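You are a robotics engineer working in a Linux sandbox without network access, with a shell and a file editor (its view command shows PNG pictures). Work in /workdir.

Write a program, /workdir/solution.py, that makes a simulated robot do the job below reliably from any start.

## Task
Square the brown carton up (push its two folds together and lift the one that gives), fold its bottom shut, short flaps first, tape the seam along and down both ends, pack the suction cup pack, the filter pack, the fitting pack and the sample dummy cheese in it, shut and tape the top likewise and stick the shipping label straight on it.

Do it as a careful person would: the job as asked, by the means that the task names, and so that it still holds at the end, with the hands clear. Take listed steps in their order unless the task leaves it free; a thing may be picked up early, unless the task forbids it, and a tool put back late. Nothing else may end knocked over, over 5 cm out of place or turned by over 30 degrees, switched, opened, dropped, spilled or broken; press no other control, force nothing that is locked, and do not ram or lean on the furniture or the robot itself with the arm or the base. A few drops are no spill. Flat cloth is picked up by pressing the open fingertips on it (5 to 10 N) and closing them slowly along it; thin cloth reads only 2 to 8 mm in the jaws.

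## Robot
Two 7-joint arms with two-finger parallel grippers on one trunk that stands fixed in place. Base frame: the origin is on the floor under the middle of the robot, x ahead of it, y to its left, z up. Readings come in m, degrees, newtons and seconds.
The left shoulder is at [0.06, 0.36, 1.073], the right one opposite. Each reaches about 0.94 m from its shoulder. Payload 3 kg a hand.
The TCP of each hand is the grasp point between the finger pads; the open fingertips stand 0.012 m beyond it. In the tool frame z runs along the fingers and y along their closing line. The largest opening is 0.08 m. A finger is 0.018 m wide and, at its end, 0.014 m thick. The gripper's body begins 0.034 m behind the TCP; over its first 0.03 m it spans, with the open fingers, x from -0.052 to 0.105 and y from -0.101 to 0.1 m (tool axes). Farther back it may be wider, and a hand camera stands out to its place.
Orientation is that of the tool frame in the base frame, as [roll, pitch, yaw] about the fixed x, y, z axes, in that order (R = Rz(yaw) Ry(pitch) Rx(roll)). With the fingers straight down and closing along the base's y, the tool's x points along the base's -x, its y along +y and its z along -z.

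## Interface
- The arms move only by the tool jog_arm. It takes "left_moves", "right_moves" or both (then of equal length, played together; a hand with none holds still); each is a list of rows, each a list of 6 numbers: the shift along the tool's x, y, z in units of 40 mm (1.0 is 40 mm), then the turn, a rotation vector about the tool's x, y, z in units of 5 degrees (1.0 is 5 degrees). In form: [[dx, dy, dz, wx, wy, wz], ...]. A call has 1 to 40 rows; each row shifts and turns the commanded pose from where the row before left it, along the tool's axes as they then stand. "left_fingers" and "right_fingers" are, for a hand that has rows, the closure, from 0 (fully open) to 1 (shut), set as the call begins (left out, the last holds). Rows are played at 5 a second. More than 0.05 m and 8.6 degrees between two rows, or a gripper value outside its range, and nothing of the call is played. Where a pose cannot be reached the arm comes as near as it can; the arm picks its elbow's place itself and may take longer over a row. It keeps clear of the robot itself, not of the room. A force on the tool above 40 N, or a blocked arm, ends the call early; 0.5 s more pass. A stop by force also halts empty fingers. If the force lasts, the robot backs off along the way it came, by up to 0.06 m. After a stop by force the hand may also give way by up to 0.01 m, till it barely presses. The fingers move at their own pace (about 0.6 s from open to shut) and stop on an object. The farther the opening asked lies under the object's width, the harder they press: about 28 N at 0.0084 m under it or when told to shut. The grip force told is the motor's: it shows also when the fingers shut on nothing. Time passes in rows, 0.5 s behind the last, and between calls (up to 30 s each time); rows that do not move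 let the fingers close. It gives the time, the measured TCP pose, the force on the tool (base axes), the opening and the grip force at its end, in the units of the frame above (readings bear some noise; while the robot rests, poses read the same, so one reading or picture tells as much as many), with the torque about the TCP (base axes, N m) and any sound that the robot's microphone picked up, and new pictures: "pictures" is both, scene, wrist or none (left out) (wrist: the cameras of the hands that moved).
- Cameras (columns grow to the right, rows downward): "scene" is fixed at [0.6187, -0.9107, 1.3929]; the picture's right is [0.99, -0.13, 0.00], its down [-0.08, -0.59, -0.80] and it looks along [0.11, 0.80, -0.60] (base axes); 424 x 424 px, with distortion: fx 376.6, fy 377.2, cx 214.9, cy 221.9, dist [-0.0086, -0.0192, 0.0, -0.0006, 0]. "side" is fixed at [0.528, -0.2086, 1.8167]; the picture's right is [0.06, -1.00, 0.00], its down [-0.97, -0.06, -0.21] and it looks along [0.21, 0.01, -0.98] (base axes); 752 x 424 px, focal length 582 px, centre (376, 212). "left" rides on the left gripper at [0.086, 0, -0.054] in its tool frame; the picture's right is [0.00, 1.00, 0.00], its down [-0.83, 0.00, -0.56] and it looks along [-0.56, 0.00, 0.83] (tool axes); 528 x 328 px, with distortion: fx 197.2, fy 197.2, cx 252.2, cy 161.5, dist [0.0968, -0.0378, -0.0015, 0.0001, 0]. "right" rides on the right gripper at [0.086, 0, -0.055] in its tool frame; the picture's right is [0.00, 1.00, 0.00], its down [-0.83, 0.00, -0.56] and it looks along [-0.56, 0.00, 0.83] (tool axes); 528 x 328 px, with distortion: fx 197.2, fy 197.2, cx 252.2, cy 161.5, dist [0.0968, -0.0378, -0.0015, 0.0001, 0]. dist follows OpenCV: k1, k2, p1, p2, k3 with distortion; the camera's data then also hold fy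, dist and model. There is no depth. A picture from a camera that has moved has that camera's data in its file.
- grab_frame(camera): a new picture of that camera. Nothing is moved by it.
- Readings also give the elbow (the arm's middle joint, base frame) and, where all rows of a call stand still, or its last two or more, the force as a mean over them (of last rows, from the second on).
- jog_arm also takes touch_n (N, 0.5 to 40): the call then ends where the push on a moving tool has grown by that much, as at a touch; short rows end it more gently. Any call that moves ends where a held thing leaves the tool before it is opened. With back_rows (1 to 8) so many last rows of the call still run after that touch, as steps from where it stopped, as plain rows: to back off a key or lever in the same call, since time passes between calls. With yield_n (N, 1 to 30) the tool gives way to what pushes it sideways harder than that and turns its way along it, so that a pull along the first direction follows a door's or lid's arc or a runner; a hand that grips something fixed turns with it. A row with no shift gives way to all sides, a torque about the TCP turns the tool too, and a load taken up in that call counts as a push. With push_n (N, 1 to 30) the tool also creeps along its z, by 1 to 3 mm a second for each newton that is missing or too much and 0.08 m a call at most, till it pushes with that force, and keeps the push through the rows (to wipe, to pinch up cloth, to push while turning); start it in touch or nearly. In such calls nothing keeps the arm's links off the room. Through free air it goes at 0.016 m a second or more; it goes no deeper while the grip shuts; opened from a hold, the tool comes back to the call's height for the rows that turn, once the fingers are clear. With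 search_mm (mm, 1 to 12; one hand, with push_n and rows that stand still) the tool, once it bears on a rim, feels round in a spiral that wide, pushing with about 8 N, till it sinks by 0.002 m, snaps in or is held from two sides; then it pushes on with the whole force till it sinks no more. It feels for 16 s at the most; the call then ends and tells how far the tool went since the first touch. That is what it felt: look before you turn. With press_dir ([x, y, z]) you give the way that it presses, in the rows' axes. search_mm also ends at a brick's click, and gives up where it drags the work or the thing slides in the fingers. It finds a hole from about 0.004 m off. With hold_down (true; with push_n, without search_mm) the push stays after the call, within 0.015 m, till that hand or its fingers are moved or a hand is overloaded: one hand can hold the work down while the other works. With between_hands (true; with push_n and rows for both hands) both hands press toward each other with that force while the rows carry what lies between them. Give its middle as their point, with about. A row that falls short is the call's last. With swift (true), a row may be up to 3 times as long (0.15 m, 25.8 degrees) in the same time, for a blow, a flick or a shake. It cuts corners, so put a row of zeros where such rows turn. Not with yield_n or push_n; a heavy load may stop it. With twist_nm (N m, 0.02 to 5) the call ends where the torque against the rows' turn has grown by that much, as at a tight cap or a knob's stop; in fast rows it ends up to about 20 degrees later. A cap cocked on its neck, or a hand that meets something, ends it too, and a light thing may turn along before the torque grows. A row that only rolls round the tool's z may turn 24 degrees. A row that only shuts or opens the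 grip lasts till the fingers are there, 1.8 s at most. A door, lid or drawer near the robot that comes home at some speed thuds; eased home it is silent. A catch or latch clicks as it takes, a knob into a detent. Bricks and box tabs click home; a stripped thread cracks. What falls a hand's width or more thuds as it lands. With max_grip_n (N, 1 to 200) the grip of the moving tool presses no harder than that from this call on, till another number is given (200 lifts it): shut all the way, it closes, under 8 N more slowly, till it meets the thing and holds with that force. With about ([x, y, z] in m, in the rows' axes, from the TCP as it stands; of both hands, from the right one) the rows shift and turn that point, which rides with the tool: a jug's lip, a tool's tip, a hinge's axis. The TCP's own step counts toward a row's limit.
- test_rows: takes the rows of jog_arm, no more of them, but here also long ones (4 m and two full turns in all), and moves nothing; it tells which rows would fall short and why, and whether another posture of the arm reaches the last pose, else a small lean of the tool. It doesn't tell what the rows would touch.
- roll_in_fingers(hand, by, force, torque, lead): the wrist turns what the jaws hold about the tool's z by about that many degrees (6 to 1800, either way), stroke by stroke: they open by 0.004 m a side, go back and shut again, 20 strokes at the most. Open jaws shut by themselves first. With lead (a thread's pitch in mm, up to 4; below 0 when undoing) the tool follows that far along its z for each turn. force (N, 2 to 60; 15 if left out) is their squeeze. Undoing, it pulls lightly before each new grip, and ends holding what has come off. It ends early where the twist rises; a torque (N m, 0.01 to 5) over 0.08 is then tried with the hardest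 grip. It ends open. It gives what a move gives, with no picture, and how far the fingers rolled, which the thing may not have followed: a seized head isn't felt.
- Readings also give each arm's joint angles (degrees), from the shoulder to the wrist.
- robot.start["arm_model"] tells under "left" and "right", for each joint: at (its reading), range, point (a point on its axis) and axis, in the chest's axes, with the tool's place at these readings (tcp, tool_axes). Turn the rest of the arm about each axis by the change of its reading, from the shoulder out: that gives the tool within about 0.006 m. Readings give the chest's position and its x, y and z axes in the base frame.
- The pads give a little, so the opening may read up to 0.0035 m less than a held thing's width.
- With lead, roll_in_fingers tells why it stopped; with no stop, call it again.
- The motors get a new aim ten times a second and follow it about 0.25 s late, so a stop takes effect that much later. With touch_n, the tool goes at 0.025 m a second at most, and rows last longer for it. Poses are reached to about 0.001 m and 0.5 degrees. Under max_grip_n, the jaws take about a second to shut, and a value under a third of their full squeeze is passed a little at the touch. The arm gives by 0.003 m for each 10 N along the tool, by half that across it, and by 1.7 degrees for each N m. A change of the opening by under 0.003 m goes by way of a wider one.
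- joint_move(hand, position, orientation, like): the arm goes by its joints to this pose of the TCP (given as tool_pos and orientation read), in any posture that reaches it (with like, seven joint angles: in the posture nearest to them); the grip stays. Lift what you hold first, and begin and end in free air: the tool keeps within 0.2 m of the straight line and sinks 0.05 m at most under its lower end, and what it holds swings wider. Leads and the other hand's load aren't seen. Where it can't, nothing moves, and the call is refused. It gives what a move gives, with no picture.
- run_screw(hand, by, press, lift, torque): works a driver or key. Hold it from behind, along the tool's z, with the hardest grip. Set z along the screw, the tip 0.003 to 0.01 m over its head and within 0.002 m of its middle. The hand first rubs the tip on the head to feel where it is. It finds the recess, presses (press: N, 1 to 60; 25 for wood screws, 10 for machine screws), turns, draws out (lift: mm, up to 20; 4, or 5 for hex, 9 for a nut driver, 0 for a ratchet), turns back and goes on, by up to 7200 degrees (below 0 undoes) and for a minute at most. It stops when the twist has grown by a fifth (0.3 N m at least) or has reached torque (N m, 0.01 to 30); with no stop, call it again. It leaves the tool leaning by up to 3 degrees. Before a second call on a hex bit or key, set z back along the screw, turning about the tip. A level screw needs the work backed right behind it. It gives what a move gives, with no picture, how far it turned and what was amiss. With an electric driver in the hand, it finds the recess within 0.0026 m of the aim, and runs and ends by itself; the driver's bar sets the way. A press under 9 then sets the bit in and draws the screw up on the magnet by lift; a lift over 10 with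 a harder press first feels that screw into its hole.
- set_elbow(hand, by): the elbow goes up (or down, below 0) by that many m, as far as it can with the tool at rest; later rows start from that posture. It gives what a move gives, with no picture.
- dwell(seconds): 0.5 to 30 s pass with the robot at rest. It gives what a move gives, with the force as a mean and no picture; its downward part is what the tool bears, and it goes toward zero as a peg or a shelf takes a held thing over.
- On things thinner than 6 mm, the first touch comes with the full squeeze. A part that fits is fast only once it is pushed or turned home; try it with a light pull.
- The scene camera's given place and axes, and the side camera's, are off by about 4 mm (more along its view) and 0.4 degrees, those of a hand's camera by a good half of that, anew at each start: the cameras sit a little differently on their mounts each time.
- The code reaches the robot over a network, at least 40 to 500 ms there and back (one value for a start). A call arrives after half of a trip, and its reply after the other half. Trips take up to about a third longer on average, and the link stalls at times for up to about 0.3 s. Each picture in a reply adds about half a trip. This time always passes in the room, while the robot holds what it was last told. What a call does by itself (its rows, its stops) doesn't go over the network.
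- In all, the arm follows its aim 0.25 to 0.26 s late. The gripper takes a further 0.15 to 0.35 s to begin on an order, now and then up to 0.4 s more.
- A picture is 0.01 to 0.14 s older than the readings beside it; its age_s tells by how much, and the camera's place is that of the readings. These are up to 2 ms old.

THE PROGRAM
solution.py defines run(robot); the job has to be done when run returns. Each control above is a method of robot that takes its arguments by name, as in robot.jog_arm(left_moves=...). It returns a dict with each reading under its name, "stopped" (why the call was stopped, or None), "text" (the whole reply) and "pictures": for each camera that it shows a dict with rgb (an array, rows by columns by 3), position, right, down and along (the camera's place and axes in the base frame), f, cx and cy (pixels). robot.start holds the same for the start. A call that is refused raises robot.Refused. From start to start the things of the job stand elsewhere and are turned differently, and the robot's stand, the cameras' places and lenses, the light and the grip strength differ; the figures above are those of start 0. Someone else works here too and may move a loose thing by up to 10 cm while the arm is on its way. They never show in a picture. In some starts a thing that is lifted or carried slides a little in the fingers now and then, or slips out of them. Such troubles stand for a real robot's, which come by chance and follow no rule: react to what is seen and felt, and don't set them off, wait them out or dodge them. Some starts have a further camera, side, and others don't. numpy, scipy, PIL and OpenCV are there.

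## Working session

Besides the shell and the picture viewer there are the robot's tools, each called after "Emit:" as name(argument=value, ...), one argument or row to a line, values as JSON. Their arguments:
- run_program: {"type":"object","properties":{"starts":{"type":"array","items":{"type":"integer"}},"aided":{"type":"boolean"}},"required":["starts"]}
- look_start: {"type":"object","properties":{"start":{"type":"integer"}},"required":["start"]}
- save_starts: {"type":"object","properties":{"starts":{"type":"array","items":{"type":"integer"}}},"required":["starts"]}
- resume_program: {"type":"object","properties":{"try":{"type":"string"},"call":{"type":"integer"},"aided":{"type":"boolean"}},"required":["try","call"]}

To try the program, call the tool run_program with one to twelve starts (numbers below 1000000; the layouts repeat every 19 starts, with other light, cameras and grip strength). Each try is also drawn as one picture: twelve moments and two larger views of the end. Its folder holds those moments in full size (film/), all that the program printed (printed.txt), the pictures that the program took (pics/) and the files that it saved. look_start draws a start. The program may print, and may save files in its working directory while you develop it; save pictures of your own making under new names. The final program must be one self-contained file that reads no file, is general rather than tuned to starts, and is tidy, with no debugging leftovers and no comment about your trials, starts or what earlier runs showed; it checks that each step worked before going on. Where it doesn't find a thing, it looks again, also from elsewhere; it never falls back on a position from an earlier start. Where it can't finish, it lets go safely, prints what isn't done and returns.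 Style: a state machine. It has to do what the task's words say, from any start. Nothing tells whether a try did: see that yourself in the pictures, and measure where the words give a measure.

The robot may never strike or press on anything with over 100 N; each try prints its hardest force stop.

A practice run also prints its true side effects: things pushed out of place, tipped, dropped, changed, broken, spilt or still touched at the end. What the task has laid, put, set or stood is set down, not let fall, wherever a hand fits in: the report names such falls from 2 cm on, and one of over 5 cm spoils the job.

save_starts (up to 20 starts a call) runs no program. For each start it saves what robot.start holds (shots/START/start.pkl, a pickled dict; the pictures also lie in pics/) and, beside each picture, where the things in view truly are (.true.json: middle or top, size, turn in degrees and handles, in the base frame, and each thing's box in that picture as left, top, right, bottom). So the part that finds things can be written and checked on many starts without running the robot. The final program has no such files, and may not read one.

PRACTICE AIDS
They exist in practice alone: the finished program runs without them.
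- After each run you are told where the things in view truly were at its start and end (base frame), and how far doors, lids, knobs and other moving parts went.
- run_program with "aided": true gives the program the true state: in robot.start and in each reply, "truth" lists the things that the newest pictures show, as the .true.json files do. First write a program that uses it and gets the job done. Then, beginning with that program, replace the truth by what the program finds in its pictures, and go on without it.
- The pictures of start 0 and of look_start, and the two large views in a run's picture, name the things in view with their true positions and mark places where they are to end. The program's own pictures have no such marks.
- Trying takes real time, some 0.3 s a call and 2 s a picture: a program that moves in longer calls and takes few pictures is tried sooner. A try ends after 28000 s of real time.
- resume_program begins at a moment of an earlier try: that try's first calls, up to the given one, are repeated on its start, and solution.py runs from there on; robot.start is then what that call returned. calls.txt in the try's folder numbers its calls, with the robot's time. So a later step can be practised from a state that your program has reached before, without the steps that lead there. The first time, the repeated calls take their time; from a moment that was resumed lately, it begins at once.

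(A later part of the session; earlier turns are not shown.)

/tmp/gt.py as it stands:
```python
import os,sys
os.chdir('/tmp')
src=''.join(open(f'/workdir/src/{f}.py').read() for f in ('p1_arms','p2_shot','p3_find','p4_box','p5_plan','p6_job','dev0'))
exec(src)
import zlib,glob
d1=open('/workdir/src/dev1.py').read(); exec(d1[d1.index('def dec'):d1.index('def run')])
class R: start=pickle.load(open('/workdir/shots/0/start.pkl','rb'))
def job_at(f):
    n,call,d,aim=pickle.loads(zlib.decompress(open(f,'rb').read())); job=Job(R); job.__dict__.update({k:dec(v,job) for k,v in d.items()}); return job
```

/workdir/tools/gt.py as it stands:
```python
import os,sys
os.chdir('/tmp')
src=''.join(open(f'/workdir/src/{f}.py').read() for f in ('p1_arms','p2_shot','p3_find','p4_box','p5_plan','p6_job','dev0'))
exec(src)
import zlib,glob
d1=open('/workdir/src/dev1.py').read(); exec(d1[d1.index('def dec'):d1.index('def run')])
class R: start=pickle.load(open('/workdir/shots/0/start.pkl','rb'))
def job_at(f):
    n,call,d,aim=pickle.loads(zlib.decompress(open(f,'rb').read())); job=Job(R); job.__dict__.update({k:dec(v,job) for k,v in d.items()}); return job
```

Emit:
run_program(
  starts=[235,236,237,238,239,240,241,242,243,244,245,246],
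)

```text
start 235: the program ran to its end; ended at 1092 s after 400 calls; force stops 0; side effects: none; picture: runs/096_start235/film.png
truly, at the start (base frame, m): brown carton middle [0.704, -0.206, 0.742], turned -58.0 degrees; suction cup pack middle [0.599, 0.213, 0.758], turned 96.0 degrees; brown carton inside top [0.668, -0.229, 0.818], turned -58.0 degrees; filter pack middle [0.658, -0.037, 0.76], turned 18.0 degrees; fitting pack middle [0.664, 0.086, 0.754], turned -16.0 degrees; sample dummy cheese middle [0.765, 0.033, 0.758], turned 11.0 degrees; shipping label middle [0.894, 0.16, 0.815], turned -115.0 degrees; brown carton left bottom flap middle [0.618, -0.225, 0.748], turned to 0.0 degrees (shut 90.0, open 0.0); brown carton front bottom flap middle [0.631, -0.252, 0.742], turned to 0.0 degrees (shut 90.0, open 0.0); brown carton back bottom flap middle [0.711, -0.379, 0.751], turned to 0.0 degrees (shut 90.0, open 0.0); brown carton left wall middle [0.688, -0.181, 0.748], turned to 2.0 degrees (shut 90.0, open 0.0); label feeder middle [0.917, 0.149, 0.777], turned -115.0 degrees; brown carton back wall middle [0.784, -0.333, 0.751], turned to 178.0 degrees (shut 90.0, open 0.0); brown carton left top flap middle [0.757, -0.137, 0.748], turned to 0.0 degrees (shut 90.0, open 0.0); brown carton front top flap middle [0.777, -0.16, 0.742], turned to 0.0 degrees (shut 90.0, open 0.0); brown carton back top flap middle [0.857, -0.287, 0.751], turned to 0.0 degrees (shut 90.0, open 0.0)
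truly, at the end (base frame, m): brown carton middle [0.701, -0.286, 0.79], turned 179.0 degrees; suction cup pack middle [0.748, -0.208, 0.765], turned -1.0 degrees; brown carton inside top [0.702, -0.21, 0.748], turned 179.0 degrees; filter pack middle [0.66, -0.208, 0.767], turned 179.0 degrees; fitting pack middle [0.658, -0.208, 0.801], turned 0.0 degrees; sample dummy cheese middle [0.738, -0.209, 0.801], turned 55.0 degrees; shipping label middle [0.692, -0.237, 0.84], turned -91.0 degrees; blue tape gun middle [0.757, -0.587, 0.769], turned 0.0 degrees; label feeder middle [0.917, 0.149, 0.777], turned -115.0 degrees; brown carton back top flap middle [0.696, -0.171, 0.838], turned to 90.0 degrees (shut 90.0, open 0.0); brown carton back wall middle [0.697, -0.133, 0.79], turned to 92.5 degrees (shut 90.0, open 0.0); brown carton front top flap middle [0.702, -0.248, 0.838], turned to 90.1 degrees (shut 90.0, open 0.0)
truly, parts that move: brown carton left bottom flap turns from 90 (shut) to 0 (open) degrees: 0 at the start, -5.5 to 109.7 on the way, 89.7 at the end; brown carton front bottom flap turns from 90 (shut) to 0 (open) degrees: 0 at the start, -106.6 to 90.3 on the way, 90 at the end; brown carton back bottom flap turns from 90 (shut) to 0 (open) degrees: 0 at the start, -108.1 to 90.3 on the way, 90 at the end; brown carton left wall turns from 90 (shut) to 0 (open) degrees: 2 at the start, 2 to 133.1 on the way, 87.5 at the end; brown carton back wall turns from 90 (shut) to 0 (open) degrees: 178 at the start, 46.9 to 178 on the way, 92.5 at the end; brown carton left top flap turns from 90 (shut) to 0 (open) degrees: 0 at the start, 0 to 96.9 on the way, 89.7 at the end; brown carton front top flap turns from 90 (shut) to 0 (open) degrees: 0 at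 the start, -108.3 to 90.3 on the way, 90.1 at the end; brown carton back top flap turns from 90 (shut) to 0 (open) degrees: 0 at the start, -108.6 to 90.3 on the way, 90 at the end
pack: stopped in row 5 (left hand): the held thing left the tool; the commanded pose is now the measured one
The job is done.

start 236: the program ran to its end; ended at 980 s after 396 calls; force stops 0; side effects: none; picture: runs/096_start236/film.png
truly, at the start (base frame, m): brown carton middle [0.665, -0.261, 0.742], turned -52.0 degrees; suction cup pack middle [0.64, 0.188, 0.758], turned -123.0 degrees; brown carton inside top [0.631, -0.287, 0.818], turned -52.0 degrees; filter pack middle [0.684, 0.031, 0.76], turned 83.0 degrees; fitting pack middle [0.778, 0.197, 0.754], turned 148.0 degrees; sample dummy cheese middle [0.794, -0.097, 0.758], turned 168.0 degrees; shipping label middle [0.852, 0.049, 0.815], turned -98.0 degrees; brown carton left bottom flap middle [0.581, -0.288, 0.748], turned to 0.0 degrees (shut 90.0, open 0.0); brown carton front bottom flap middle [0.596, -0.314, 0.742], turned to 0.0 degrees (shut 90.0, open 0.0); brown carton left wall middle [0.646, -0.237, 0.748], turned to 2.0 degrees (shut 90.0, open 0.0); label feeder middle [0.878, 0.046, 0.777], turned -98.0 degrees; brown carton back bottom flap middle [0.688, -0.433, 0.751], turned to 0.0 degrees (shut 90.0, open 0.0); brown carton right bottom flap middle [0.709, -0.454, 0.744], turned to -0.0 degrees (shut 90.0, open 0.0); brown carton back wall middle [0.756, -0.38, 0.751], turned to 178.0 degrees (shut 90.0, open 0.0); brown carton left top flap middle [0.712, -0.187, 0.748], turned to 0.0 degrees (shut 90.0, open 0.0); brown carton front top flap middle [0.733, -0.209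, 0.742], turned to 0.0 degrees (shut 90.0, open 0.0)
truly, at the end (base frame, m): brown carton middle [0.701, -0.287, 0.79], turned 179.0 degrees; suction cup pack middle [0.749, -0.21, 0.765], turned 179.0 degrees; brown carton inside top [0.703, -0.21, 0.748], turned 179.0 degrees; filter pack middle [0.663, -0.209, 0.767], turned -1.0 degrees; fitting pack middle [0.659, -0.208, 0.801], turned -2.0 degrees; sample dummy cheese middle [0.738, -0.212, 0.801], turned 100.0 degrees; shipping label middle [0.695, -0.241, 0.84], turned -91.0 degrees; blue tape gun middle [0.766, -0.618, 0.769], turned 13.0 degrees; label feeder middle [0.878, 0.046, 0.777], turned -98.0 degrees; brown carton front top flap middle [0.702, -0.249, 0.838], turned to 90.1 degrees (shut 90.0, open 0.0); brown carton back top flap middle [0.698, -0.172, 0.838], turned to 90.1 degrees (shut 90.0, open 0.0); brown carton back wall middle [0.699, -0.133, 0.79], turned to 92.5 degrees (shut 90.0, open 0.0)
truly, parts that move: brown carton left bottom flap turns from 90 (shut) to 0 (open) degrees: 0 at the start, -4.3 to 106.9 on the way, 89.7 at the end; brown carton front bottom flap turns from 90 (shut) to 0 (open) degrees: 0 at the start, -106.7 to 90.3 on the way, 90 at the end; brown carton left wall turns from 90 (shut) to 0 (open) degrees: 2 at the start, 2 to 135 on the way, 87.5 at the end; brown carton back bottom flap turns from 90 (shut) to 0 (open) degrees: 0 at the start, -109.6 to 90.3 on the way, 90 at the end; brown carton right bottom flap turns from 90 (shut) to 0 (open) degrees: -0 at the start, -1.1 to 111.6 on the way, 89.7 at the end; brown carton back wall turns from 90 (shut) to 0 (open) degrees: 178 at the start, 45 to 178 on the way, 92.5 at the end; brown carton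 left top flap turns from 90 (shut) to 0 (open) degrees: 0 at the start, 0 to 96.5 on the way, 89.8 at the end; brown carton front top flap turns from 90 (shut) to 0 (open) degrees: 0 at the start, -108.3 to 90.3 on the way, 90.1 at the end
return_gun: a pose was out of reach
The job is done.

start 237: the program ran to its end; ended at 901 s after 380 calls; force stops 0; side effects: none; picture: runs/096_start237/film.png
truly, at the start (base frame, m): brown carton middle [0.695, -0.123, 0.742], turned -72.0 degrees; suction cup pack middle [0.607, 0.221, 0.758], turned -87.0 degrees; brown carton inside top [0.654, -0.136, 0.818], turned -72.0 degrees; filter pack middle [0.799, 0.219, 0.76], turned -42.0 degrees; fitting pack middle [0.731, 0.108, 0.754], turned -4.0 degrees; sample dummy cheese middle [0.602, 0.067, 0.758], turned -93.0 degrees; shipping label middle [0.907, 0.152, 0.815], turned -114.0 degrees; brown carton left bottom flap middle [0.607, -0.12, 0.748], turned to 0.0 degrees (shut 90.0, open 0.0); brown carton front bottom flap middle [0.612, -0.15, 0.742], turned to 0.0 degrees (shut 90.0, open 0.0); brown carton back bottom flap middle [0.659, -0.292, 0.751], turned to 0.0 degrees (shut 90.0, open 0.0); brown carton left wall middle [0.685, -0.095, 0.748], turned to 2.0 degrees (shut 90.0, open 0.0); brown carton right bottom flap middle [0.672, -0.32, 0.744], turned to -0.0 degrees (shut 90.0, open 0.0); brown carton back wall middle [0.741, -0.266, 0.751], turned to 178.0 degrees (shut 90.0, open 0.0); brown carton right wall middle [0.751, -0.294, 0.744], turned to 2.0 degrees (shut 90.0, open 0.0); brown carton left top flap middle [0.764, -0.069, 0.748], turned to 0.0 degrees (shut 90.0, open 0.0); brown carton front top flap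 middle [0.777, -0.096, 0.742], turned to 0.0 degrees (shut 90.0, open 0.0)
truly, at the end (base frame, m): brown carton middle [0.696, -0.269, 0.79], turned 179.0 degrees; suction cup pack middle [0.745, -0.195, 0.765], turned 179.0 degrees; brown carton inside top [0.697, -0.193, 0.748], turned 179.0 degrees; filter pack middle [0.655, -0.19, 0.767], turned -1.0 degrees; fitting pack middle [0.654, -0.194, 0.801], turned 179.0 degrees; sample dummy cheese middle [0.735, -0.192, 0.801], turned -154.0 degrees; shipping label middle [0.688, -0.223, 0.84], turned -91.0 degrees; blue tape gun middle [0.754, -0.484, 0.769], turned 17.0 degrees; label feeder middle [0.93, 0.141, 0.777], turned -114.0 degrees; brown carton back top flap middle [0.692, -0.154, 0.838], turned to 90.0 degrees (shut 90.0, open 0.0); brown carton back wall middle [0.693, -0.116, 0.79], turned to 92.2 degrees (shut 90.0, open 0.0); small round dummy cheese middle [0.718, -0.882, 0.771], turned -69.0 degrees; brown carton front top flap middle [0.696, -0.231, 0.838], turned to 90.1 degrees (shut 90.0, open 0.0); small round dummy cheese middle [0.801, -0.882, 0.771], turned 153.0 degrees
truly, parts that move: brown carton left bottom flap turns from 90 (shut) to 0 (open) degrees: 0 at the start, -5.2 to 109.9 on the way, 89.7 at the end; brown carton front bottom flap turns from 90 (shut) to 0 (open) degrees: 0 at the start, -108.9 to 90.3 on the way, 90 at the end; brown carton back bottom flap turns from 90 (shut) to 0 (open) degrees: 0 at the start, -108.7 to 90.3 on the way, 90 at the end; brown carton left wall turns from 90 (shut) to 0 (open) degrees: 2 at the start, 2 to 134.2 on the way, 87.8 at the end; brown carton right bottom flap turns from 90 (shut) to 0 (open) degrees: -0 at the start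, -2.1 to 109 on the way, 89.7 at the end; brown carton back wall turns from 90 (shut) to 0 (open) degrees: 178 at the start, 45.8 to 178 on the way, 92.2 at the end; brown carton right wall turns from 90 (shut) to 0 (open) degrees: 2 at the start, 2 to 134.2 on the way, 87.8 at the end; brown carton left top flap turns from 90 (shut) to 0 (open) degrees: 0 at the start, 0 to 95.4 on the way, 89.8 at the end
take_gun: stopped in row 9 (right hand): the held thing left the tool; the commanded pose is now the measured one
The job is done.

start 238: the program ran to its end; ended at 1050 s after 447 calls; force stops 0; side effects: none; picture: runs/096_start238/film.png
truly, at the start (base frame, m): brown carton middle [0.691, -0.274, 0.742], turned -76.0 degrees; suction cup pack middle [0.808, 0.021, 0.758], turned -81.0 degrees; brown carton inside top [0.65, -0.284, 0.818], turned -76.0 degrees; filter pack middle [0.668, -0.082, 0.76], turned 155.0 degrees; fitting pack middle [0.733, 0.198, 0.754], turned -6.0 degrees; sample dummy cheese middle [0.707, -0.002, 0.758], turned 12.0 degrees; shipping label middle [0.92, -0.097, 0.815], turned -50.0 degrees; brown carton left bottom flap middle [0.604, -0.264, 0.748], turned to 0.0 degrees (shut 90.0, open 0.0); brown carton front bottom flap middle [0.607, -0.294, 0.742], turned to 0.0 degrees (shut 90.0, open 0.0); brown carton back bottom flap middle [0.643, -0.44, 0.751], turned to 0.0 degrees (shut 90.0, open 0.0); brown carton left wall middle [0.684, -0.245, 0.748], turned to 2.0 degrees (shut 90.0, open 0.0); brown carton right bottom flap middle [0.654, -0.468, 0.744], turned to -0.0 degrees (shut 90.0, open 0.0); brown carton back wall middle [0.727, -0.42, 0.751], turned to 178.0 degrees (shut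 90.0, open 0.0); brown carton right wall middle [0.734, -0.449, 0.744], turned to 2.0 degrees (shut 90.0, open 0.0); brown carton left top flap middle [0.764, -0.225, 0.748], turned to 0.0 degrees (shut 90.0, open 0.0); brown carton front top flap middle [0.775, -0.254, 0.742], turned to 0.0 degrees (shut 90.0, open 0.0)
truly, at the end (base frame, m): brown carton middle [0.686, -0.051, 0.79], turned 180.0 degrees; suction cup pack middle [0.734, 0.029, 0.765], turned -179.0 degrees; brown carton inside top [0.686, 0.026, 0.748], turned 180.0 degrees; filter pack middle [0.65, 0.029, 0.767], turned 1.0 degrees; fitting pack middle [0.643, 0.025, 0.801], turned 180.0 degrees; sample dummy cheese middle [0.724, 0.027, 0.801], turned 66.0 degrees; shipping label middle [0.678, -0.002, 0.841], turned -90.0 degrees; blue tape gun middle [0.783, -0.701, 0.769], turned 17.0 degrees; brown carton back top flap middle [0.683, 0.064, 0.838], turned to 90.0 degrees (shut 90.0, open 0.0); brown carton back wall middle [0.683, 0.102, 0.79], turned to 91.6 degrees (shut 90.0, open 0.0)
truly, parts that move: brown carton left bottom flap turns from 90 (shut) to 0 (open) degrees: 0 at the start, -5.3 to 110.1 on the way, 89.7 at the end; brown carton front bottom flap turns from 90 (shut) to 0 (open) degrees: 0 at the start, -110.9 to 90.3 on the way, 90 at the end; brown carton back bottom flap turns from 90 (shut) to 0 (open) degrees: 0 at the start, -107.6 to 90.3 on the way, 90 at the end; brown carton left wall turns from 90 (shut) to 0 (open) degrees: 2 at the start, 2 to 134.3 on the way, 88.4 at the end; brown carton right bottom flap turns from 90 (shut) to 0 (open) degrees: -0 at the start, -2.3 to 106.9 on the way, 89.7 at the end; brown carton back wall turns from 90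 (shut) to 0 (open) degrees: 178 at the start, 45.7 to 178 on the way, 91.6 at the end; brown carton right wall turns from 90 (shut) to 0 (open) degrees: 2 at the start, 2 to 134.3 on the way, 88.4 at the end; brown carton left top flap turns from 90 (shut) to 0 (open) degrees: 0 at the start, 0 to 98.7 on the way, 89.8 at the end
fold_left_flap: the left flap doesn't fold down
return_gun: stopped in row 4 (right hand): the held thing left the tool; the commanded pose is now the measured one
take_gun: stopped in row 10 (right hand): the held thing left the tool; the commanded pose is now the measured one
The job is done.

start 239: the program ran to its end; ended at 1073 s after 406 calls; force stops 0; side effects: none; picture: runs/096_start239/film.png
truly, at the start (base frame, m): brown carton middle [0.686, -0.232, 0.742], turned -72.0 degrees; suction cup pack middle [0.782, 0.138, 0.758], turned 78.0 degrees; brown carton inside top [0.646, -0.246, 0.818], turned -72.0 degrees; filter pack middle [0.713, -0.043, 0.76], turned 80.0 degrees; fitting pack middle [0.865, -0.016, 0.754], turned 12.0 degrees; sample dummy cheese middle [0.652, 0.159, 0.758], turned -41.0 degrees; shipping label middle [0.891, 0.094, 0.815], turned -93.0 degrees; brown carton left bottom flap middle [0.599, -0.23, 0.748], turned to 0.0 degrees (shut 90.0, open 0.0); brown carton front bottom flap middle [0.604, -0.26, 0.742], turned to 0.0 degrees (shut 90.0, open 0.0); brown carton back bottom flap middle [0.652, -0.402, 0.751], turned to 0.0 degrees (shut 90.0, open 0.0); brown carton left wall middle [0.677, -0.204, 0.748], turned to 2.0 degrees (shut 90.0, open 0.0); brown carton right bottom flap middle [0.665, -0.429, 0.744], turned to -0.0 degrees (shut 90.0, open 0.0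); brown carton back wall middle [0.734, -0.375, 0.751], turned to 178.0 degrees (shut 90.0, open 0.0); brown carton right wall middle [0.743, -0.403, 0.744], turned to 2.0 degrees (shut 90.0, open 0.0); label feeder middle [0.916, 0.093, 0.777], turned -93.0 degrees; brown carton left top flap middle [0.755, -0.178, 0.748], turned to 0.0 degrees (shut 90.0, open 0.0)
truly, at the end (base frame, m): brown carton middle [0.702, -0.286, 0.79], turned 179.0 degrees; suction cup pack middle [0.75, -0.21, 0.765], turned -1.0 degrees; brown carton inside top [0.703, -0.209, 0.748], turned 179.0 degrees; filter pack middle [0.66, -0.206, 0.767], turned -1.0 degrees; fitting pack middle [0.661, -0.206, 0.801], turned 179.0 degrees; sample dummy cheese middle [0.738, -0.211, 0.801], turned -71.0 degrees; shipping label middle [0.695, -0.239, 0.84], turned -91.0 degrees; blue tape gun middle [0.773, -0.612, 0.769], turned -11.0 degrees; label feeder middle [0.917, 0.093, 0.777], turned -93.0 degrees; brown carton back top flap middle [0.698, -0.17, 0.838], turned to 90.0 degrees (shut 90.0, open 0.0); brown carton back wall middle [0.699, -0.132, 0.79], turned to 92.1 degrees (shut 90.0, open 0.0); brown carton front top flap middle [0.702, -0.248, 0.838], turned to 90.1 degrees (shut 90.0, open 0.0)
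truly, parts that move: brown carton left bottom flap turns from 90 (shut) to 0 (open) degrees: 0 at the start, -6.6 to 108.3 on the way, 89.7 at the end; brown carton front bottom flap turns from 90 (shut) to 0 (open) degrees: 0 at the start, -107.3 to 90.3 on the way, 90 at the end; brown carton back bottom flap turns from 90 (shut) to 0 (open) degrees: 0 at the start, -107.9 to 90.3 on the way, 90 at the end; brown carton left wall turns from 90 (shut) to 0 (open) degrees: 2 at the start, 2 to 135 on the way, 87.9 at the end; brown carton right bottom flap turns from 90 (shut) to 0 (open) degrees: -0 at the start, -1.2 to 109 on the way, 89.7 at the end; brown carton back wall turns from 90 (shut) to 0 (open) degrees: 178 at the start, 45 to 178 on the way, 92.1 at the end; brown carton right wall turns from 90 (shut) to 0 (open) degrees: 2 at the start, 2 to 135 on the way, 87.9 at the end; brown carton left top flap turns from 90 (shut) to 0 (open) degrees: 0 at the start, 0 to 96.7 on the way, 89.8 at the end
The job is done.

start 240: the program ran to its end; ended at 983 s after 397 calls; force stops 0; side effects: none; picture: runs/096_start240/film.png
truly, at the start (base frame, m): brown carton middle [0.642, -0.248, 0.742], turned -76.0 degrees; suction cup pack middle [0.665, 0.19, 0.758], turned 158.0 degrees; brown carton inside top [0.601, -0.258, 0.818], turned -76.0 degrees; filter pack middle [0.655, -0.024, 0.76], turned -115.0 degrees; fitting pack middle [0.665, 0.096, 0.754], turned -35.0 degrees; sample dummy cheese middle [0.743, -0.059, 0.758], turned 159.0 degrees; shipping label middle [0.868, -0.026, 0.815], turned -95.0 degrees; brown carton left bottom flap middle [0.554, -0.238, 0.748], turned to 0.0 degrees (shut 90.0, open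 0.0); brown carton front bottom flap middle [0.558, -0.268, 0.742], turned to 0.0 degrees (shut 90.0, open 0.0); brown carton left wall middle [0.634, -0.218, 0.748], turned to 2.0 degrees (shut 90.0, open 0.0); brown carton back bottom flap middle [0.594, -0.414, 0.751], turned to 0.0 degrees (shut 90.0, open 0.0); brown carton right bottom flap middle [0.605, -0.442, 0.744], turned to -0.0 degrees (shut 90.0, open 0.0); brown carton back wall middle [0.677, -0.393, 0.751], turned to 178.0 degrees (shut 90.0, open 0.0); brown carton left top flap middle [0.714, -0.199, 0.748], turned to 0.0 degrees (shut 90.0, open 0.0); brown carton right wall middle [0.685, -0.423, 0.744], turned to 2.0 degrees (shut 90.0, open 0.0); brown carton front top flap middle [0.725, -0.227, 0.742], turned to 0.0 degrees (shut 90.0, open 0.0)
truly, at the end (base frame, m): brown carton middle [0.703, -0.3, 0.79], turned 179.0 degrees; suction cup pack middle [0.754, -0.225, 0.765], turned 179.0 degrees; brown carton inside top [0.704, -0.224, 0.748], turned 179.0 degrees; filter pack middle [0.663, -0.221, 0.767], turned 180.0 degrees; fitting pack middle [0.661, -0.222, 0.801], turned 0.0 degrees; sample dummy cheese middle [0.741, -0.222, 0.801], turned 167.0 degrees; shipping label middle [0.696, -0.253, 0.84], turned -91.0 degrees; blue tape gun middle [0.754, -0.626, 0.769], turned -15.0 degrees; brown carton front top flap middle [0.703, -0.262, 0.838], turned to 90.1 degrees (shut 90.0, open 0.0); label feeder middle [0.894, -0.029, 0.777], turned -95.0 degrees; brown carton back wall middle [0.7, -0.147, 0.79], turned to 91.9 degrees (shut 90.0, open 0.0); brown carton back top flap middle [0.7, -0.185, 0.838], turned to 90.0 degrees (shut 90.0, open 0.0)
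truly, parts that move: brown carton left bottom flap turns from 90 (shut) to 0 (open) degrees: 0 at the start, -5.6 to 106.5 on the way, 89.7 at the end; brown carton front bottom flap turns from 90 (shut) to 0 (open) degrees: 0 at the start, -110.7 to 90.3 on the way, 90 at the end; brown carton left wall turns from 90 (shut) to 0 (open) degrees: 2 at the start, 2 to 135 on the way, 88.1 at the end; brown carton back bottom flap turns from 90 (shut) to 0 (open) degrees: 0 at the start, -110.4 to 90.3 on the way, 90 at the end; brown carton right bottom flap turns from 90 (shut) to 0 (open) degrees: -0 at the start, -1.8 to 109.8 on the way, 89.7 at the end; brown carton back wall turns from 90 (shut) to 0 (open) degrees: 178 at the start, 45 to 178 on the way, 91.9 at the end; brown carton left top flap turns from 90 (shut) to 0 (open) degrees: 0 at the start, 0 to 96.5 on the way, 89.8 at the end; brown carton right wall turns from 90 (shut) to 0 (open) degrees: 2 at the start, 2 to 135 on the way, 88.1 at the end
fold_short_flaps: stopped in row 9 (right hand): the arm was blocked (upper arm on the other arm); the commanded pose is now the measured one
The job is done.

start 241: the program ran to its end; ended at 942 s after 379 calls; force stops 0; side effects: none; picture: runs/096_start241/film.png
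truly, at the start (base frame, m): brown carton middle [0.671, -0.153, 0.742], turned -91.0 degrees; suction cup pack middle [0.651, 0.007, 0.758], turned 170.0 degrees; brown carton inside top [0.629, -0.152, 0.818], turned -91.0 degrees; filter pack middle [0.662, 0.101, 0.76], turned 3.0 degrees; fitting pack middle [0.707, 0.179, 0.754], turned -33.0 degrees; sample dummy cheese middle [0.82, 0.076, 0.758], turned 52.0 degrees; shipping label middle [0.898, 0.205, 0.815], turned -73.0 degrees; brown carton back bottom flap middle [0.581, -0.301, 0.751], turned to 0.0 degrees (shut 90.0, open 0.0); brown carton front bottom flap middle [0.585, -0.151, 0.742], turned to 0.0 degrees (shut 90.0, open 0.0); brown carton left bottom flap middle [0.589, -0.121, 0.748], turned to 0.0 degrees (shut 90.0, open 0.0); brown carton right bottom flap middle [0.584, -0.331, 0.744], turned to -0.0 degrees (shut 90.0, open 0.0); brown carton back wall middle [0.668, -0.303, 0.751], turned to 178.0 degrees (shut 90.0, open 0.0); brown carton left wall middle [0.672, -0.123, 0.748], turned to 2.0 degrees (shut 90.0, open 0.0); brown carton right wall middle [0.667, -0.333, 0.744], turned to 2.0 degrees (shut 90.0, open 0.0); brown carton back top flap middle [0.754, -0.305, 0.751], turned to 0.0 degrees (shut 90.0, open 0.0); label feeder middle [0.923, 0.212, 0.777], turned -73.0 degrees
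truly, at the end (base frame, m): brown carton middle [0.702, -0.288, 0.79], turned 180.0 degrees; suction cup pack middle [0.749, -0.21, 0.765], turned -180.0 degrees; brown carton inside top [0.702, -0.211, 0.748], turned 180.0 degrees; filter pack middle [0.673, -0.212, 0.767], turned 180.0 degrees; fitting pack middle [0.656, -0.209, 0.801], turned 0.0 degrees; sample dummy cheese middle [0.741, -0.21, 0.801], turned 90.0 degrees; shipping label middle [0.694, -0.239, 0.84], turned -90.0 degrees; blue tape gun middle [0.838, -0.548, 0.769], turned -5.0 degrees; label feeder middle [0.923, 0.212, 0.777], turned -73.0 degrees; brown carton front top flap middle [0.702, -0.25, 0.838], turned to 90.1 degrees (shut 90.0, open 0.0); small round dummy cheese middle [0.718, -0.882, 0.771], turned -69.0 degrees; brown carton back top flap middle [0.701, -0.173, 0.838], turned to 90.0 degrees (shut 90.0, open 0.0); brown carton back wall middle [0.701, -0.134, 0.79], turned to 90.8 degrees (shut 90.0, open 0.0); small round dummy cheese middle [0.801, -0.882, 0.771], turned 153.0 degrees
truly, parts that move: brown carton back bottom flap turns from 90 (shut) to 0 (open) degrees: 0 at the start, -110.9 to 90.3 on the way, 90 at the end; brown carton front bottom flap turns from 90 (shut) to 0 (open) degrees: 0 at the start, -106.9 to 90.3 on the way, 90 at the end; brown carton left bottom flap turns from 90 (shut) to 0 (open) degrees: 0 at the start, -5.5 to 109 on the way, 89.7 at the end; brown carton right bottom flap turns from 90 (shut) to 0 (open) degrees: -0 at the start, -2.4 to 111.9 on the way, 89.7 at the end; brown carton back wall turns from 90 (shut) to 0 (open) degrees: 178 at the start, 45 to 178 on the way, 90.8 at the end; brown carton left wall turns from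 90 (shut) to 0 (open) degrees: 2 at the start, 2 to 135 on the way, 89.2 at the end; brown carton right wall turns from 90 (shut) to 0 (open) degrees: 2 at the start, 2 to 135 on the way, 89.2 at the end; brown carton back top flap turns from 90 (shut) to 0 (open) degrees: 0 at the start, -109.6 to 90.3 on the way, 90 at the end
The job is done.

start 242: the program ran to its end; ended at 1048 s after 419 calls; force stops 0; side effects: none; picture: runs/096_start242/film.png
truly, at the start (base frame, m): brown carton middle [0.771, -0.292, 0.742], turned -80.0 degrees; suction cup pack middle [0.607, 0.098, 0.758], turned 118.0 degrees; brown carton inside top [0.73, -0.299, 0.818], turned -80.0 degrees; filter pack middle [0.666, -0.034, 0.76], turned 58.0 degrees; fitting pack middle [0.809, -0.08, 0.754], turned -12.0 degrees; sample dummy cheese middle [0.725, 0.051, 0.758], turned 159.0 degrees; shipping label middle [0.916, 0.072, 0.815], turned -99.0 degrees; brown carton left bottom flap middle [0.685, -0.277, 0.748], turned to 0.0 degrees (shut 90.0, open 0.0); brown carton front bottom flap middle [0.686, -0.307, 0.742], turned to 0.0 degrees (shut 90.0, open 0.0); brown carton back bottom flap middle [0.713, -0.455, 0.751], turned to 0.0 degrees (shut 90.0, open 0.0); brown carton left wall middle [0.766, -0.262, 0.748], turned to 2.0 degrees (shut 90.0, open 0.0); brown carton back wall middle [0.798, -0.439, 0.751], turned to 178.0 degrees (shut 90.0, open 0.0); brown carton left top flap middle [0.847, -0.248, 0.748], turned to 0.0 degrees (shut 90.0, open 0.0); brown carton front top flap middle [0.856, -0.277, 0.742], turned to 0.0 degrees (shut 90.0, open 0.0); brown carton back top flap middle [0.883, -0.424, 0.751], turned to 0.0 degrees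 (shut 90.0, open 0.0)
truly, at the end (base frame, m): brown carton middle [0.701, -0.286, 0.79], turned 179.0 degrees; suction cup pack middle [0.748, -0.21, 0.765], turned -1.0 degrees; brown carton inside top [0.702, -0.21, 0.748], turned 179.0 degrees; filter pack middle [0.662, -0.208, 0.767], turned -1.0 degrees; fitting pack middle [0.659, -0.208, 0.801], turned -1.0 degrees; sample dummy cheese middle [0.737, -0.209, 0.801], turned -142.0 degrees; shipping label middle [0.694, -0.24, 0.841], turned -91.0 degrees; blue tape gun middle [0.854, -0.648, 0.769], turned -9.0 degrees; brown carton back top flap middle [0.697, -0.171, 0.838], turned to 90.0 degrees (shut 90.0, open 0.0); brown carton back wall middle [0.698, -0.133, 0.79], turned to 92.3 degrees (shut 90.0, open 0.0); label feeder middle [0.942, 0.068, 0.777], turned -99.0 degrees; brown carton front top flap middle [0.702, -0.248, 0.838], turned to 90.1 degrees (shut 90.0, open 0.0)
truly, parts that move: brown carton left bottom flap turns from 90 (shut) to 0 (open) degrees: 0 at the start, -5.5 to 105.6 on the way, 89.7 at the end; brown carton front bottom flap turns from 90 (shut) to 0 (open) degrees: 0 at the start, -110.3 to 90.3 on the way, 90 at the end; brown carton back bottom flap turns from 90 (shut) to 0 (open) degrees: 0 at the start, -107 to 90.3 on the way, 90 at the end; brown carton left wall turns from 90 (shut) to 0 (open) degrees: 2 at the start, 2 to 135 on the way, 87.7 at the end; brown carton back wall turns from 90 (shut) to 0 (open) degrees: 178 at the start, 45 to 178 on the way, 92.3 at the end; brown carton left top flap turns from 90 (shut) to 0 (open) degrees: 0 at the start, 0 to 95.5 on the way, 89.8 at the end; brown carton front top flap turns from 90 (shut) to 0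 (open) degrees: 0 at the start, -107.7 to 90.3 on the way, 90.1 at the end; brown carton back top flap turns from 90 (shut) to 0 (open) degrees: 0 at the start, -106.6 to 90.3 on the way, 90 at the end
take_gun: stopped in row 10 (right hand): the held thing left the tool; the commanded pose is now the measured one
return_gun: stopped in row 24 (right hand): the held thing left the tool; the commanded pose is now the measured one
The job is done.

start 243: the program ran to its end; ended at 1028 s after 404 calls; force stops 0; side effects: none; picture: runs/096_start243/film.png
truly, at the start (base frame, m): brown carton middle [0.764, -0.224, 0.742], turned -88.0 degrees; suction cup pack middle [0.646, -0.058, 0.758], turned 93.0 degrees; brown carton inside top [0.722, -0.226, 0.818], turned -88.0 degrees; filter pack middle [0.608, 0.171, 0.76], turned -109.0 degrees; fitting pack middle [0.691, 0.106, 0.754], turned -179.0 degrees; sample dummy cheese middle [0.827, 0.176, 0.758], turned -112.0 degrees; shipping label middle [0.902, 0.055, 0.815], turned -105.0 degrees; brown carton back bottom flap middle [0.683, -0.378, 0.751], turned to 0.0 degrees (shut 90.0, open 0.0); brown carton front bottom flap middle [0.677, -0.228, 0.742], turned to 0.0 degrees (shut 90.0, open 0.0); brown carton left bottom flap middle [0.68, -0.198, 0.748], turned to 0.0 degrees (shut 90.0, open 0.0); brown carton right bottom flap middle [0.689, -0.408, 0.744], turned to -0.0 degrees (shut 90.0, open 0.0); brown carton back wall middle [0.77, -0.374, 0.751], turned to 178.0 degrees (shut 90.0, open 0.0); brown carton left wall middle [0.762, -0.194, 0.748], turned to 2.0 degrees (shut 90.0, open 0.0); brown carton right wall middle [0.771, -0.405, 0.744], turned to 2.0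 degrees (shut 90.0, open 0.0); brown carton back top flap middle [0.856, -0.371, 0.751], turned to 0.0 degrees (shut 90.0, open 0.0)
truly, at the end (base frame, m): brown carton middle [0.697, -0.289, 0.79], turned 178.0 degrees; suction cup pack middle [0.746, -0.211, 0.765], turned 178.0 degrees; brown carton inside top [0.699, -0.212, 0.748], turned 178.0 degrees; filter pack middle [0.658, -0.21, 0.767], turned -1.0 degrees; fitting pack middle [0.654, -0.21, 0.801], turned -2.0 degrees; sample dummy cheese middle [0.733, -0.212, 0.801], turned -68.0 degrees; shipping label middle [0.688, -0.241, 0.84], turned -92.0 degrees; blue tape gun middle [0.794, -0.564, 0.769], turned -2.0 degrees; label feeder middle [0.927, 0.048, 0.777], turned -105.0 degrees; brown carton front top flap middle [0.698, -0.25, 0.838], turned to 90.1 degrees (shut 90.0, open 0.0); brown carton back top flap middle [0.695, -0.173, 0.838], turned to 90.0 degrees (shut 90.0, open 0.0); brown carton back wall middle [0.696, -0.135, 0.79], turned to 92.1 degrees (shut 90.0, open 0.0)
truly, parts that move: brown carton back bottom flap turns from 90 (shut) to 0 (open) degrees: 0 at the start, -107.9 to 90.3 on the way, 90 at the end; brown carton front bottom flap turns from 90 (shut) to 0 (open) degrees: 0 at the start, -109.1 to 90.3 on the way, 90 at the end; brown carton left bottom flap turns from 90 (shut) to 0 (open) degrees: 0 at the start, -5.1 to 107.4 on the way, 89.7 at the end; brown carton right bottom flap turns from 90 (shut) to 0 (open) degrees: -0 at the start, -1.1 to 110.8 on the way, 89.7 at the end; brown carton back wall turns from 90 (shut) to 0 (open) degrees: 178 at the start, 45 to 178 on the way, 92.1 at the end; brown carton left wall turns from 90 (shut) to 0 (open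) degrees: 2 at the start, 2 to 135 on the way, 87.9 at the end; brown carton right wall turns from 90 (shut) to 0 (open) degrees: 2 at the start, 2 to 135 on the way, 87.9 at the end; brown carton back top flap turns from 90 (shut) to 0 (open) degrees: 0 at the start, -108.2 to 90.3 on the way, 90 at the end
aim_gun: stopped in row 14 (right hand): the held thing left the tool; the commanded pose is now the measured one
pack: the right hand's jaws read 0.000 m instead of 0.050 m
The job is done.

start 244: the program ran to its end; ended at 1106 s after 434 calls; force stops 0; side effects: none; picture: runs/096_start244/film.png
truly, at the start (base frame, m): suction cup pack middle [0.696, 0.247, 0.758], turned -66.0 degrees; brown carton inside top [0.7, -0.203, 0.818], turned -118.0 degrees; filter pack middle [0.811, -0.056, 0.76], turned -48.0 degrees; fitting pack middle [0.693, -0.03, 0.754], turned 65.0 degrees; sample dummy cheese middle [0.776, 0.063, 0.758], turned -62.0 degrees; shipping label middle [0.869, 0.128, 0.815], turned -101.0 degrees; brown carton back bottom flap middle [0.592, -0.315, 0.751], turned to 0.0 degrees (shut 90.0, open 0.0); brown carton right bottom flap middle [0.581, -0.344, 0.744], turned to -0.0 degrees (shut 90.0, open 0.0); brown carton back wall middle [0.668, -0.355, 0.751], turned to 178.0 degrees (shut 90.0, open 0.0); brown carton right wall middle [0.654, -0.382, 0.744], turned to 2.0 degrees (shut 90.0, open 0.0); brown carton front bottom flap middle [0.661, -0.182, 0.742], turned to 0.0 degrees (shut 90.0, open 0.0); brown carton left bottom flap middle [0.679, -0.158, 0.748], turned to 0.0 degrees (shut 90.0, open 0.0); brown carton back top flap middle [0.745, -0.395, 0.751], turned to 0.0 degrees (shut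 90.0, open 0.0); brown carton right top flap middle [0.727, -0.42, 0.744], turned to -0.0 degrees (shut 90.0, open 0.0); brown carton left wall middle [0.752, -0.196, 0.748], turned to 2.0 degrees (shut 90.0, open 0.0); brown carton front top flap middle [0.814, -0.263, 0.742], turned to 0.0 degrees (shut 90.0, open 0.0)
truly, at the end (base frame, m): brown carton middle [0.702, -0.287, 0.79], turned 179.0 degrees; suction cup pack middle [0.752, -0.21, 0.765], turned 180.0 degrees; brown carton inside top [0.703, -0.21, 0.748], turned 179.0 degrees; filter pack middle [0.66, -0.21, 0.767], turned -1.0 degrees; fitting pack middle [0.657, -0.209, 0.801], turned 179.0 degrees; sample dummy cheese middle [0.74, -0.211, 0.801], turned -100.0 degrees; shipping label middle [0.695, -0.241, 0.84], turned -90.0 degrees; blue tape gun middle [0.742, -0.682, 0.769], turned 23.0 degrees; label feeder middle [0.894, 0.123, 0.777], turned -101.0 degrees; brown carton back top flap middle [0.698, -0.171, 0.838], turned to 90.0 degrees (shut 90.0, open 0.0); brown carton back wall middle [0.698, -0.133, 0.79], turned to 92.0 degrees (shut 90.0, open 0.0); brown carton front top flap middle [0.702, -0.249, 0.838], turned to 90.1 degrees (shut 90.0, open 0.0)
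truly, parts that move: brown carton back bottom flap turns from 90 (shut) to 0 (open) degrees: 0 at the start, -107.2 to 90.3 on the way, 90 at the end; brown carton right bottom flap turns from 90 (shut) to 0 (open) degrees: -0 at the start, -1.2 to 109.4 on the way, 89.7 at the end; brown carton back wall turns from 90 (shut) to 0 (open) degrees: 178 at the start, 45.8 to 178 on the way, 92 at the end; brown carton right wall turns from 90 (shut) to 0 (open) degrees: 2 at the start, 2 to 134.2 on the way, 88 at the end; brown carton front bottom flap turns from 90 (shut) to 0 (open) degrees: 0 at the start, -109.3 to 90.3 on the way, 90 at the end; brown carton left bottom flap turns from 90 (shut) to 0 (open) degrees: 0 at the start, -5.5 to 107.4 on the way, 89.7 at the end; brown carton back top flap turns from 90 (shut) to 0 (open) degrees: 0 at the start, -107.1 to 90.3 on the way, 90 at the end; brown carton right top flap turns from 90 (shut) to 0 (open) degrees: -0 at the start, -0 to 95 on the way, 89.8 at the end
pack: the right hand's jaws read 0.000 m instead of 0.044 m
The job is done.

start 245: the program ran to its end; ended at 953 s after 379 calls; force stops 0; side effects: none; picture: runs/096_start245/film.png
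truly, at the start (base frame, m): brown carton middle [0.681, -0.142, 0.742], turned -52.0 degrees; suction cup pack middle [0.679, 0.108, 0.758], turned -149.0 degrees; brown carton inside top [0.648, -0.168, 0.818], turned -52.0 degrees; filter pack middle [0.581, 0.072, 0.76], turned -57.0 degrees; fitting pack middle [0.727, 0.279, 0.754], turned 126.0 degrees; sample dummy cheese middle [0.794, 0.072, 0.758], turned -120.0 degrees; shipping label middle [0.921, 0.101, 0.815], turned -82.0 degrees; brown carton left bottom flap middle [0.598, -0.169, 0.748], turned to 0.0 degrees (shut 90.0, open 0.0); brown carton front bottom flap middle [0.613, -0.195, 0.742], turned to 0.0 degrees (shut 90.0, open 0.0); brown carton back bottom flap middle [0.705, -0.314, 0.751], turned to 0.0 degrees (shut 90.0, open 0.0); brown carton left wall middle [0.663, -0.119, 0.748], turned to 2.0 degrees (shut 90.0, open 0.0); brown carton back wall middle [0.773, -0.261, 0.751], turned to 178.0 degrees (shut 90.0, open 0.0); brown carton left top flap middle [0.728, -0.068, 0.748], turned to 0.0 degrees (shut 90.0, open 0.0); brown carton front top flap middle [0.75, -0.09, 0.742], turned to 0.0 degrees (shut 90.0, open 0.0); label feeder middle [0.947, 0.104, 0.777], turned -82.0 degrees; brown carton back top flap middle [0.841, -0.208, 0.751], turned to 0.0 degrees (shut 90.0, open 0.0)
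truly, at the end (base frame, m): brown carton middle [0.699, -0.289, 0.79], turned 179.0 degrees; suction cup pack middle [0.746, -0.215, 0.765], turned 178.0 degrees; brown carton inside top [0.701, -0.213, 0.748], turned 179.0 degrees; filter pack middle [0.66, -0.211, 0.767], turned 179.0 degrees; fitting pack middle [0.657, -0.214, 0.801], turned 179.0 degrees; sample dummy cheese middle [0.739, -0.212, 0.801], turned -67.0 degrees; shipping label middle [0.693, -0.241, 0.84], turned -91.0 degrees; blue tape gun middle [0.807, -0.514, 0.769], turned 30.0 degrees; small round dummy cheese middle [0.718, -0.882, 0.771], turned -69.0 degrees; label feeder middle [0.947, 0.104, 0.777], turned -82.0 degrees; brown carton front top flap middle [0.7, -0.251, 0.838], turned to 90.1 degrees (shut 90.0, open 0.0); brown carton back top flap middle [0.696, -0.174, 0.838], turned to 90.0 degrees (shut 90.0, open 0.0); brown carton back wall middle [0.697, -0.136, 0.79], turned to 92.2 degrees (shut 90.0, open 0.0); small round dummy cheese middle [0.801, -0.882, 0.771], turned 153.0 degrees
truly, parts that move: brown carton left bottom flap turns from 90 (shut) to 0 (open) degrees: 0 at the start, -5.5 to 107.5 on the way, 89.7 at the end; brown carton front bottom flap turns from 90 (shut) to 0 (open) degrees: 0 at the start, -109.2 to 90.3 on the way, 90 at the end; brown carton back bottom flap turns from 90 (shut) to 0 (open) degrees: 0 at the start, -109.3 to 90.3 on the way, 90 at the end; brown carton left wall turns from 90 (shut) to 0 (open) degrees: 2 at the start, 2 to 133 on the way, 87.8 at the end; brown carton back wall turns from 90 (shut) to 0 (open) degrees: 178 at the start, 47 to 178 on the way, 92.2 at the end; brown carton left top flap turns from 90 (shut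) to 0 (open) degrees: 0 at the start, 0 to 96.3 on the way, 89.8 at the end; brown carton front top flap turns from 90 (shut) to 0 (open) degrees: 0 at the start, -107.2 to 90.3 on the way, 90.1 at the end; brown carton back top flap turns from 90 (shut) to 0 (open) degrees: 0 at the start, -108.2 to 90.3 on the way, 90 at the end
pack: the right hand's jaws read 0.000 m instead of 0.042 m
The job is done.

start 246: the program ran to its end; ended at 1076 s after 383 calls; force stops 0; side effects: none; picture: runs/096_start246/film.png
truly, at the start (base frame, m): brown carton middle [0.715, -0.205, 0.742], turned -90.0 degrees; suction cup pack middle [0.605, 0.125, 0.758], turned -86.0 degrees; brown carton inside top [0.673, -0.205, 0.818], turned -90.0 degrees; filter pack middle [0.592, -0.041, 0.76], turned 154.0 degrees; fitting pack middle [0.694, 0.083, 0.754], turned -85.0 degrees; sample dummy cheese middle [0.772, -0.041, 0.758], turned 162.0 degrees; shipping label middle [0.87, 0.065, 0.815], turned -90.0 degrees; brown carton back bottom flap middle [0.629, -0.355, 0.751], turned to 0.0 degrees (shut 90.0, open 0.0); brown carton front bottom flap middle [0.629, -0.205, 0.742], turned to 0.0 degrees (shut 90.0, open 0.0); brown carton right bottom flap middle [0.632, -0.385, 0.744], turned to -0.0 degrees (shut 90.0, open 0.0); brown carton left bottom flap middle [0.632, -0.175, 0.748], turned to 0.0 degrees (shut 90.0, open 0.0); brown carton back wall middle [0.715, -0.355, 0.751], turned to 178.0 degrees (shut 90.0, open 0.0); brown carton right wall middle [0.715, -0.386, 0.744], turned to 2.0 degrees (shut 90.0, open 0.0); brown carton left wall middle [0.715, -0.175, 0.748], turned to 2.0 degrees (shut 90.0, open 0.0)
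truly, at the end (base frame, m): brown carton middle [0.7, -0.286, 0.79], turned 179.0 degrees; suction cup pack middle [0.745, -0.208, 0.765], turned 179.0 degrees; brown carton inside top [0.701, -0.209, 0.748], turned 179.0 degrees; filter pack middle [0.665, -0.206, 0.767], turned 1.0 degrees; fitting pack middle [0.657, -0.21, 0.801], turned -1.0 degrees; sample dummy cheese middle [0.736, -0.21, 0.801], turned 119.0 degrees; shipping label middle [0.69, -0.239, 0.84], turned -91.0 degrees; blue tape gun middle [0.742, -0.638, 0.769], turned 10.0 degrees; label feeder middle [0.896, 0.065, 0.777], turned -90.0 degrees; brown carton front top flap middle [0.7, -0.248, 0.838], turned to 90.1 degrees (shut 90.0, open 0.0); brown carton back top flap middle [0.696, -0.17, 0.838], turned to 90.0 degrees (shut 90.0, open 0.0); brown carton back wall middle [0.697, -0.132, 0.79], turned to 92.1 degrees (shut 90.0, open 0.0)
truly, parts that move: brown carton back bottom flap turns from 90 (shut) to 0 (open) degrees: 0 at the start, -105.6 to 90.3 on the way, 90 at the end; brown carton front bottom flap turns from 90 (shut) to 0 (open) degrees: 0 at the start, -114.8 to 90.3 on the way, 90 at the end; brown carton right bottom flap turns from 90 (shut) to 0 (open) degrees: -0 at the start, -3.2 to 107.9 on the way, 89.7 at the end; brown carton left bottom flap turns from 90 (shut) to 0 (open) degrees: 0 at the start, -3.7 to 109.3 on the way, 89.7 at the end; brown carton back wall turns from 90 (shut) to 0 (open) degrees: 178 at the start, 46.4 to 178 on the way, 92.1 at the end; brown carton right wall turns from 90 (shut) to 0 (open) degrees: 2 at the start, 2 to 133.6 on the way, 87.9 at the end; brown carton left wall turns from 90 (shut) to 0 (open) degrees: 2 at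 the start, 2 to 133.6 on the way, 87.9 at the end; brown carton right top flap turns from 90 (shut) to 0 (open) degrees: -0 at the start, -0 to 97.3 on the way, 89.8 at the end
pack: stopped in row 5 (right hand): the held thing left the tool; the commanded pose is now the measured one
The job is done.
```

```bash
cd /workdir; cat /tmp/ps.py; cat /tmp/m.py; ls runs/096_start240; ls runs/096_start240/pics | wc -l; ls runs/096_start240/pics | tail -30; head -5 runs/096_start240/calls.txt; grep -n -i "block" runs/096_start240/calls.txt
```

```text
exec(open('/tmp/gt.py').read())
import json
from PIL import Image
P=builtins.print
def pic(d,n):
    p=json.load(open(f'{d}/pics/{n}.json')); p['rgb']=np.array(Image.open(f'{d}/pics/{n}.png').convert('RGB')); return p
def tool_of(p):
    ax=np.array([p[k] for k in ('right','down','along')]); R=ax.T@Shot.AXES
    u,_,v=np.linalg.svd(R); R=u@v
    return Pose(np.array(p['position'])-R@Shot.PLACE,R)
def shot_of(d,n):
    h=n.split('_')[1]; first=pic(d,'005_right' if h=='right' else '006_left'); t=tool_of(first)
    mount=Shot(first,t).find_mount(Shot(pic(d,'000_'+h),t)); wood=Shot(first,t).wood(.74)
    p=pic(d,n); return Shot(p,tool_of(p),mount).balance(wood)
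from PIL import Image
import sys
def mont(files,out='v/a.png',cols=2,s=1.3):
    ims=[Image.open(f).convert('RGB') for f in files]
    w,h=int(ims[0].width*s),int(ims[0].height*s)
    rows=(len(ims)+cols-1)//cols
    M=Image.new('RGB',(w*cols,h*rows))
    for i,im in enumerate(ims): M.paste(im.resize((w,h),Image.LANCZOS),(i%cols*w,i//cols*h))
    M.save(out)
calls.txt
film
film.png
pics
printed.txt
solution.py
100
301_right.json
301_right.png
313_right.json
313_right.png
343_right.json
343_right.png
345_right.json
345_right.png
352_left.json
352_left.png
354_left.json
354_left.png
356_left.json
356_left.png
402_right.json
402_right.png
405_right.json
405_right.png
407_right.json
407_right.png
411_right.json
411_right.png
415_left.json
415_left.png
426_right.json
426_right.png
437_right.json
437_right.png
449_right.json
449_right.png
1 1.2 s jog_arm
2 4.0 s joint_move
3 5.4 s joint_move
4 5.6 s grab_frame
5 6.0 s grab_frame
```

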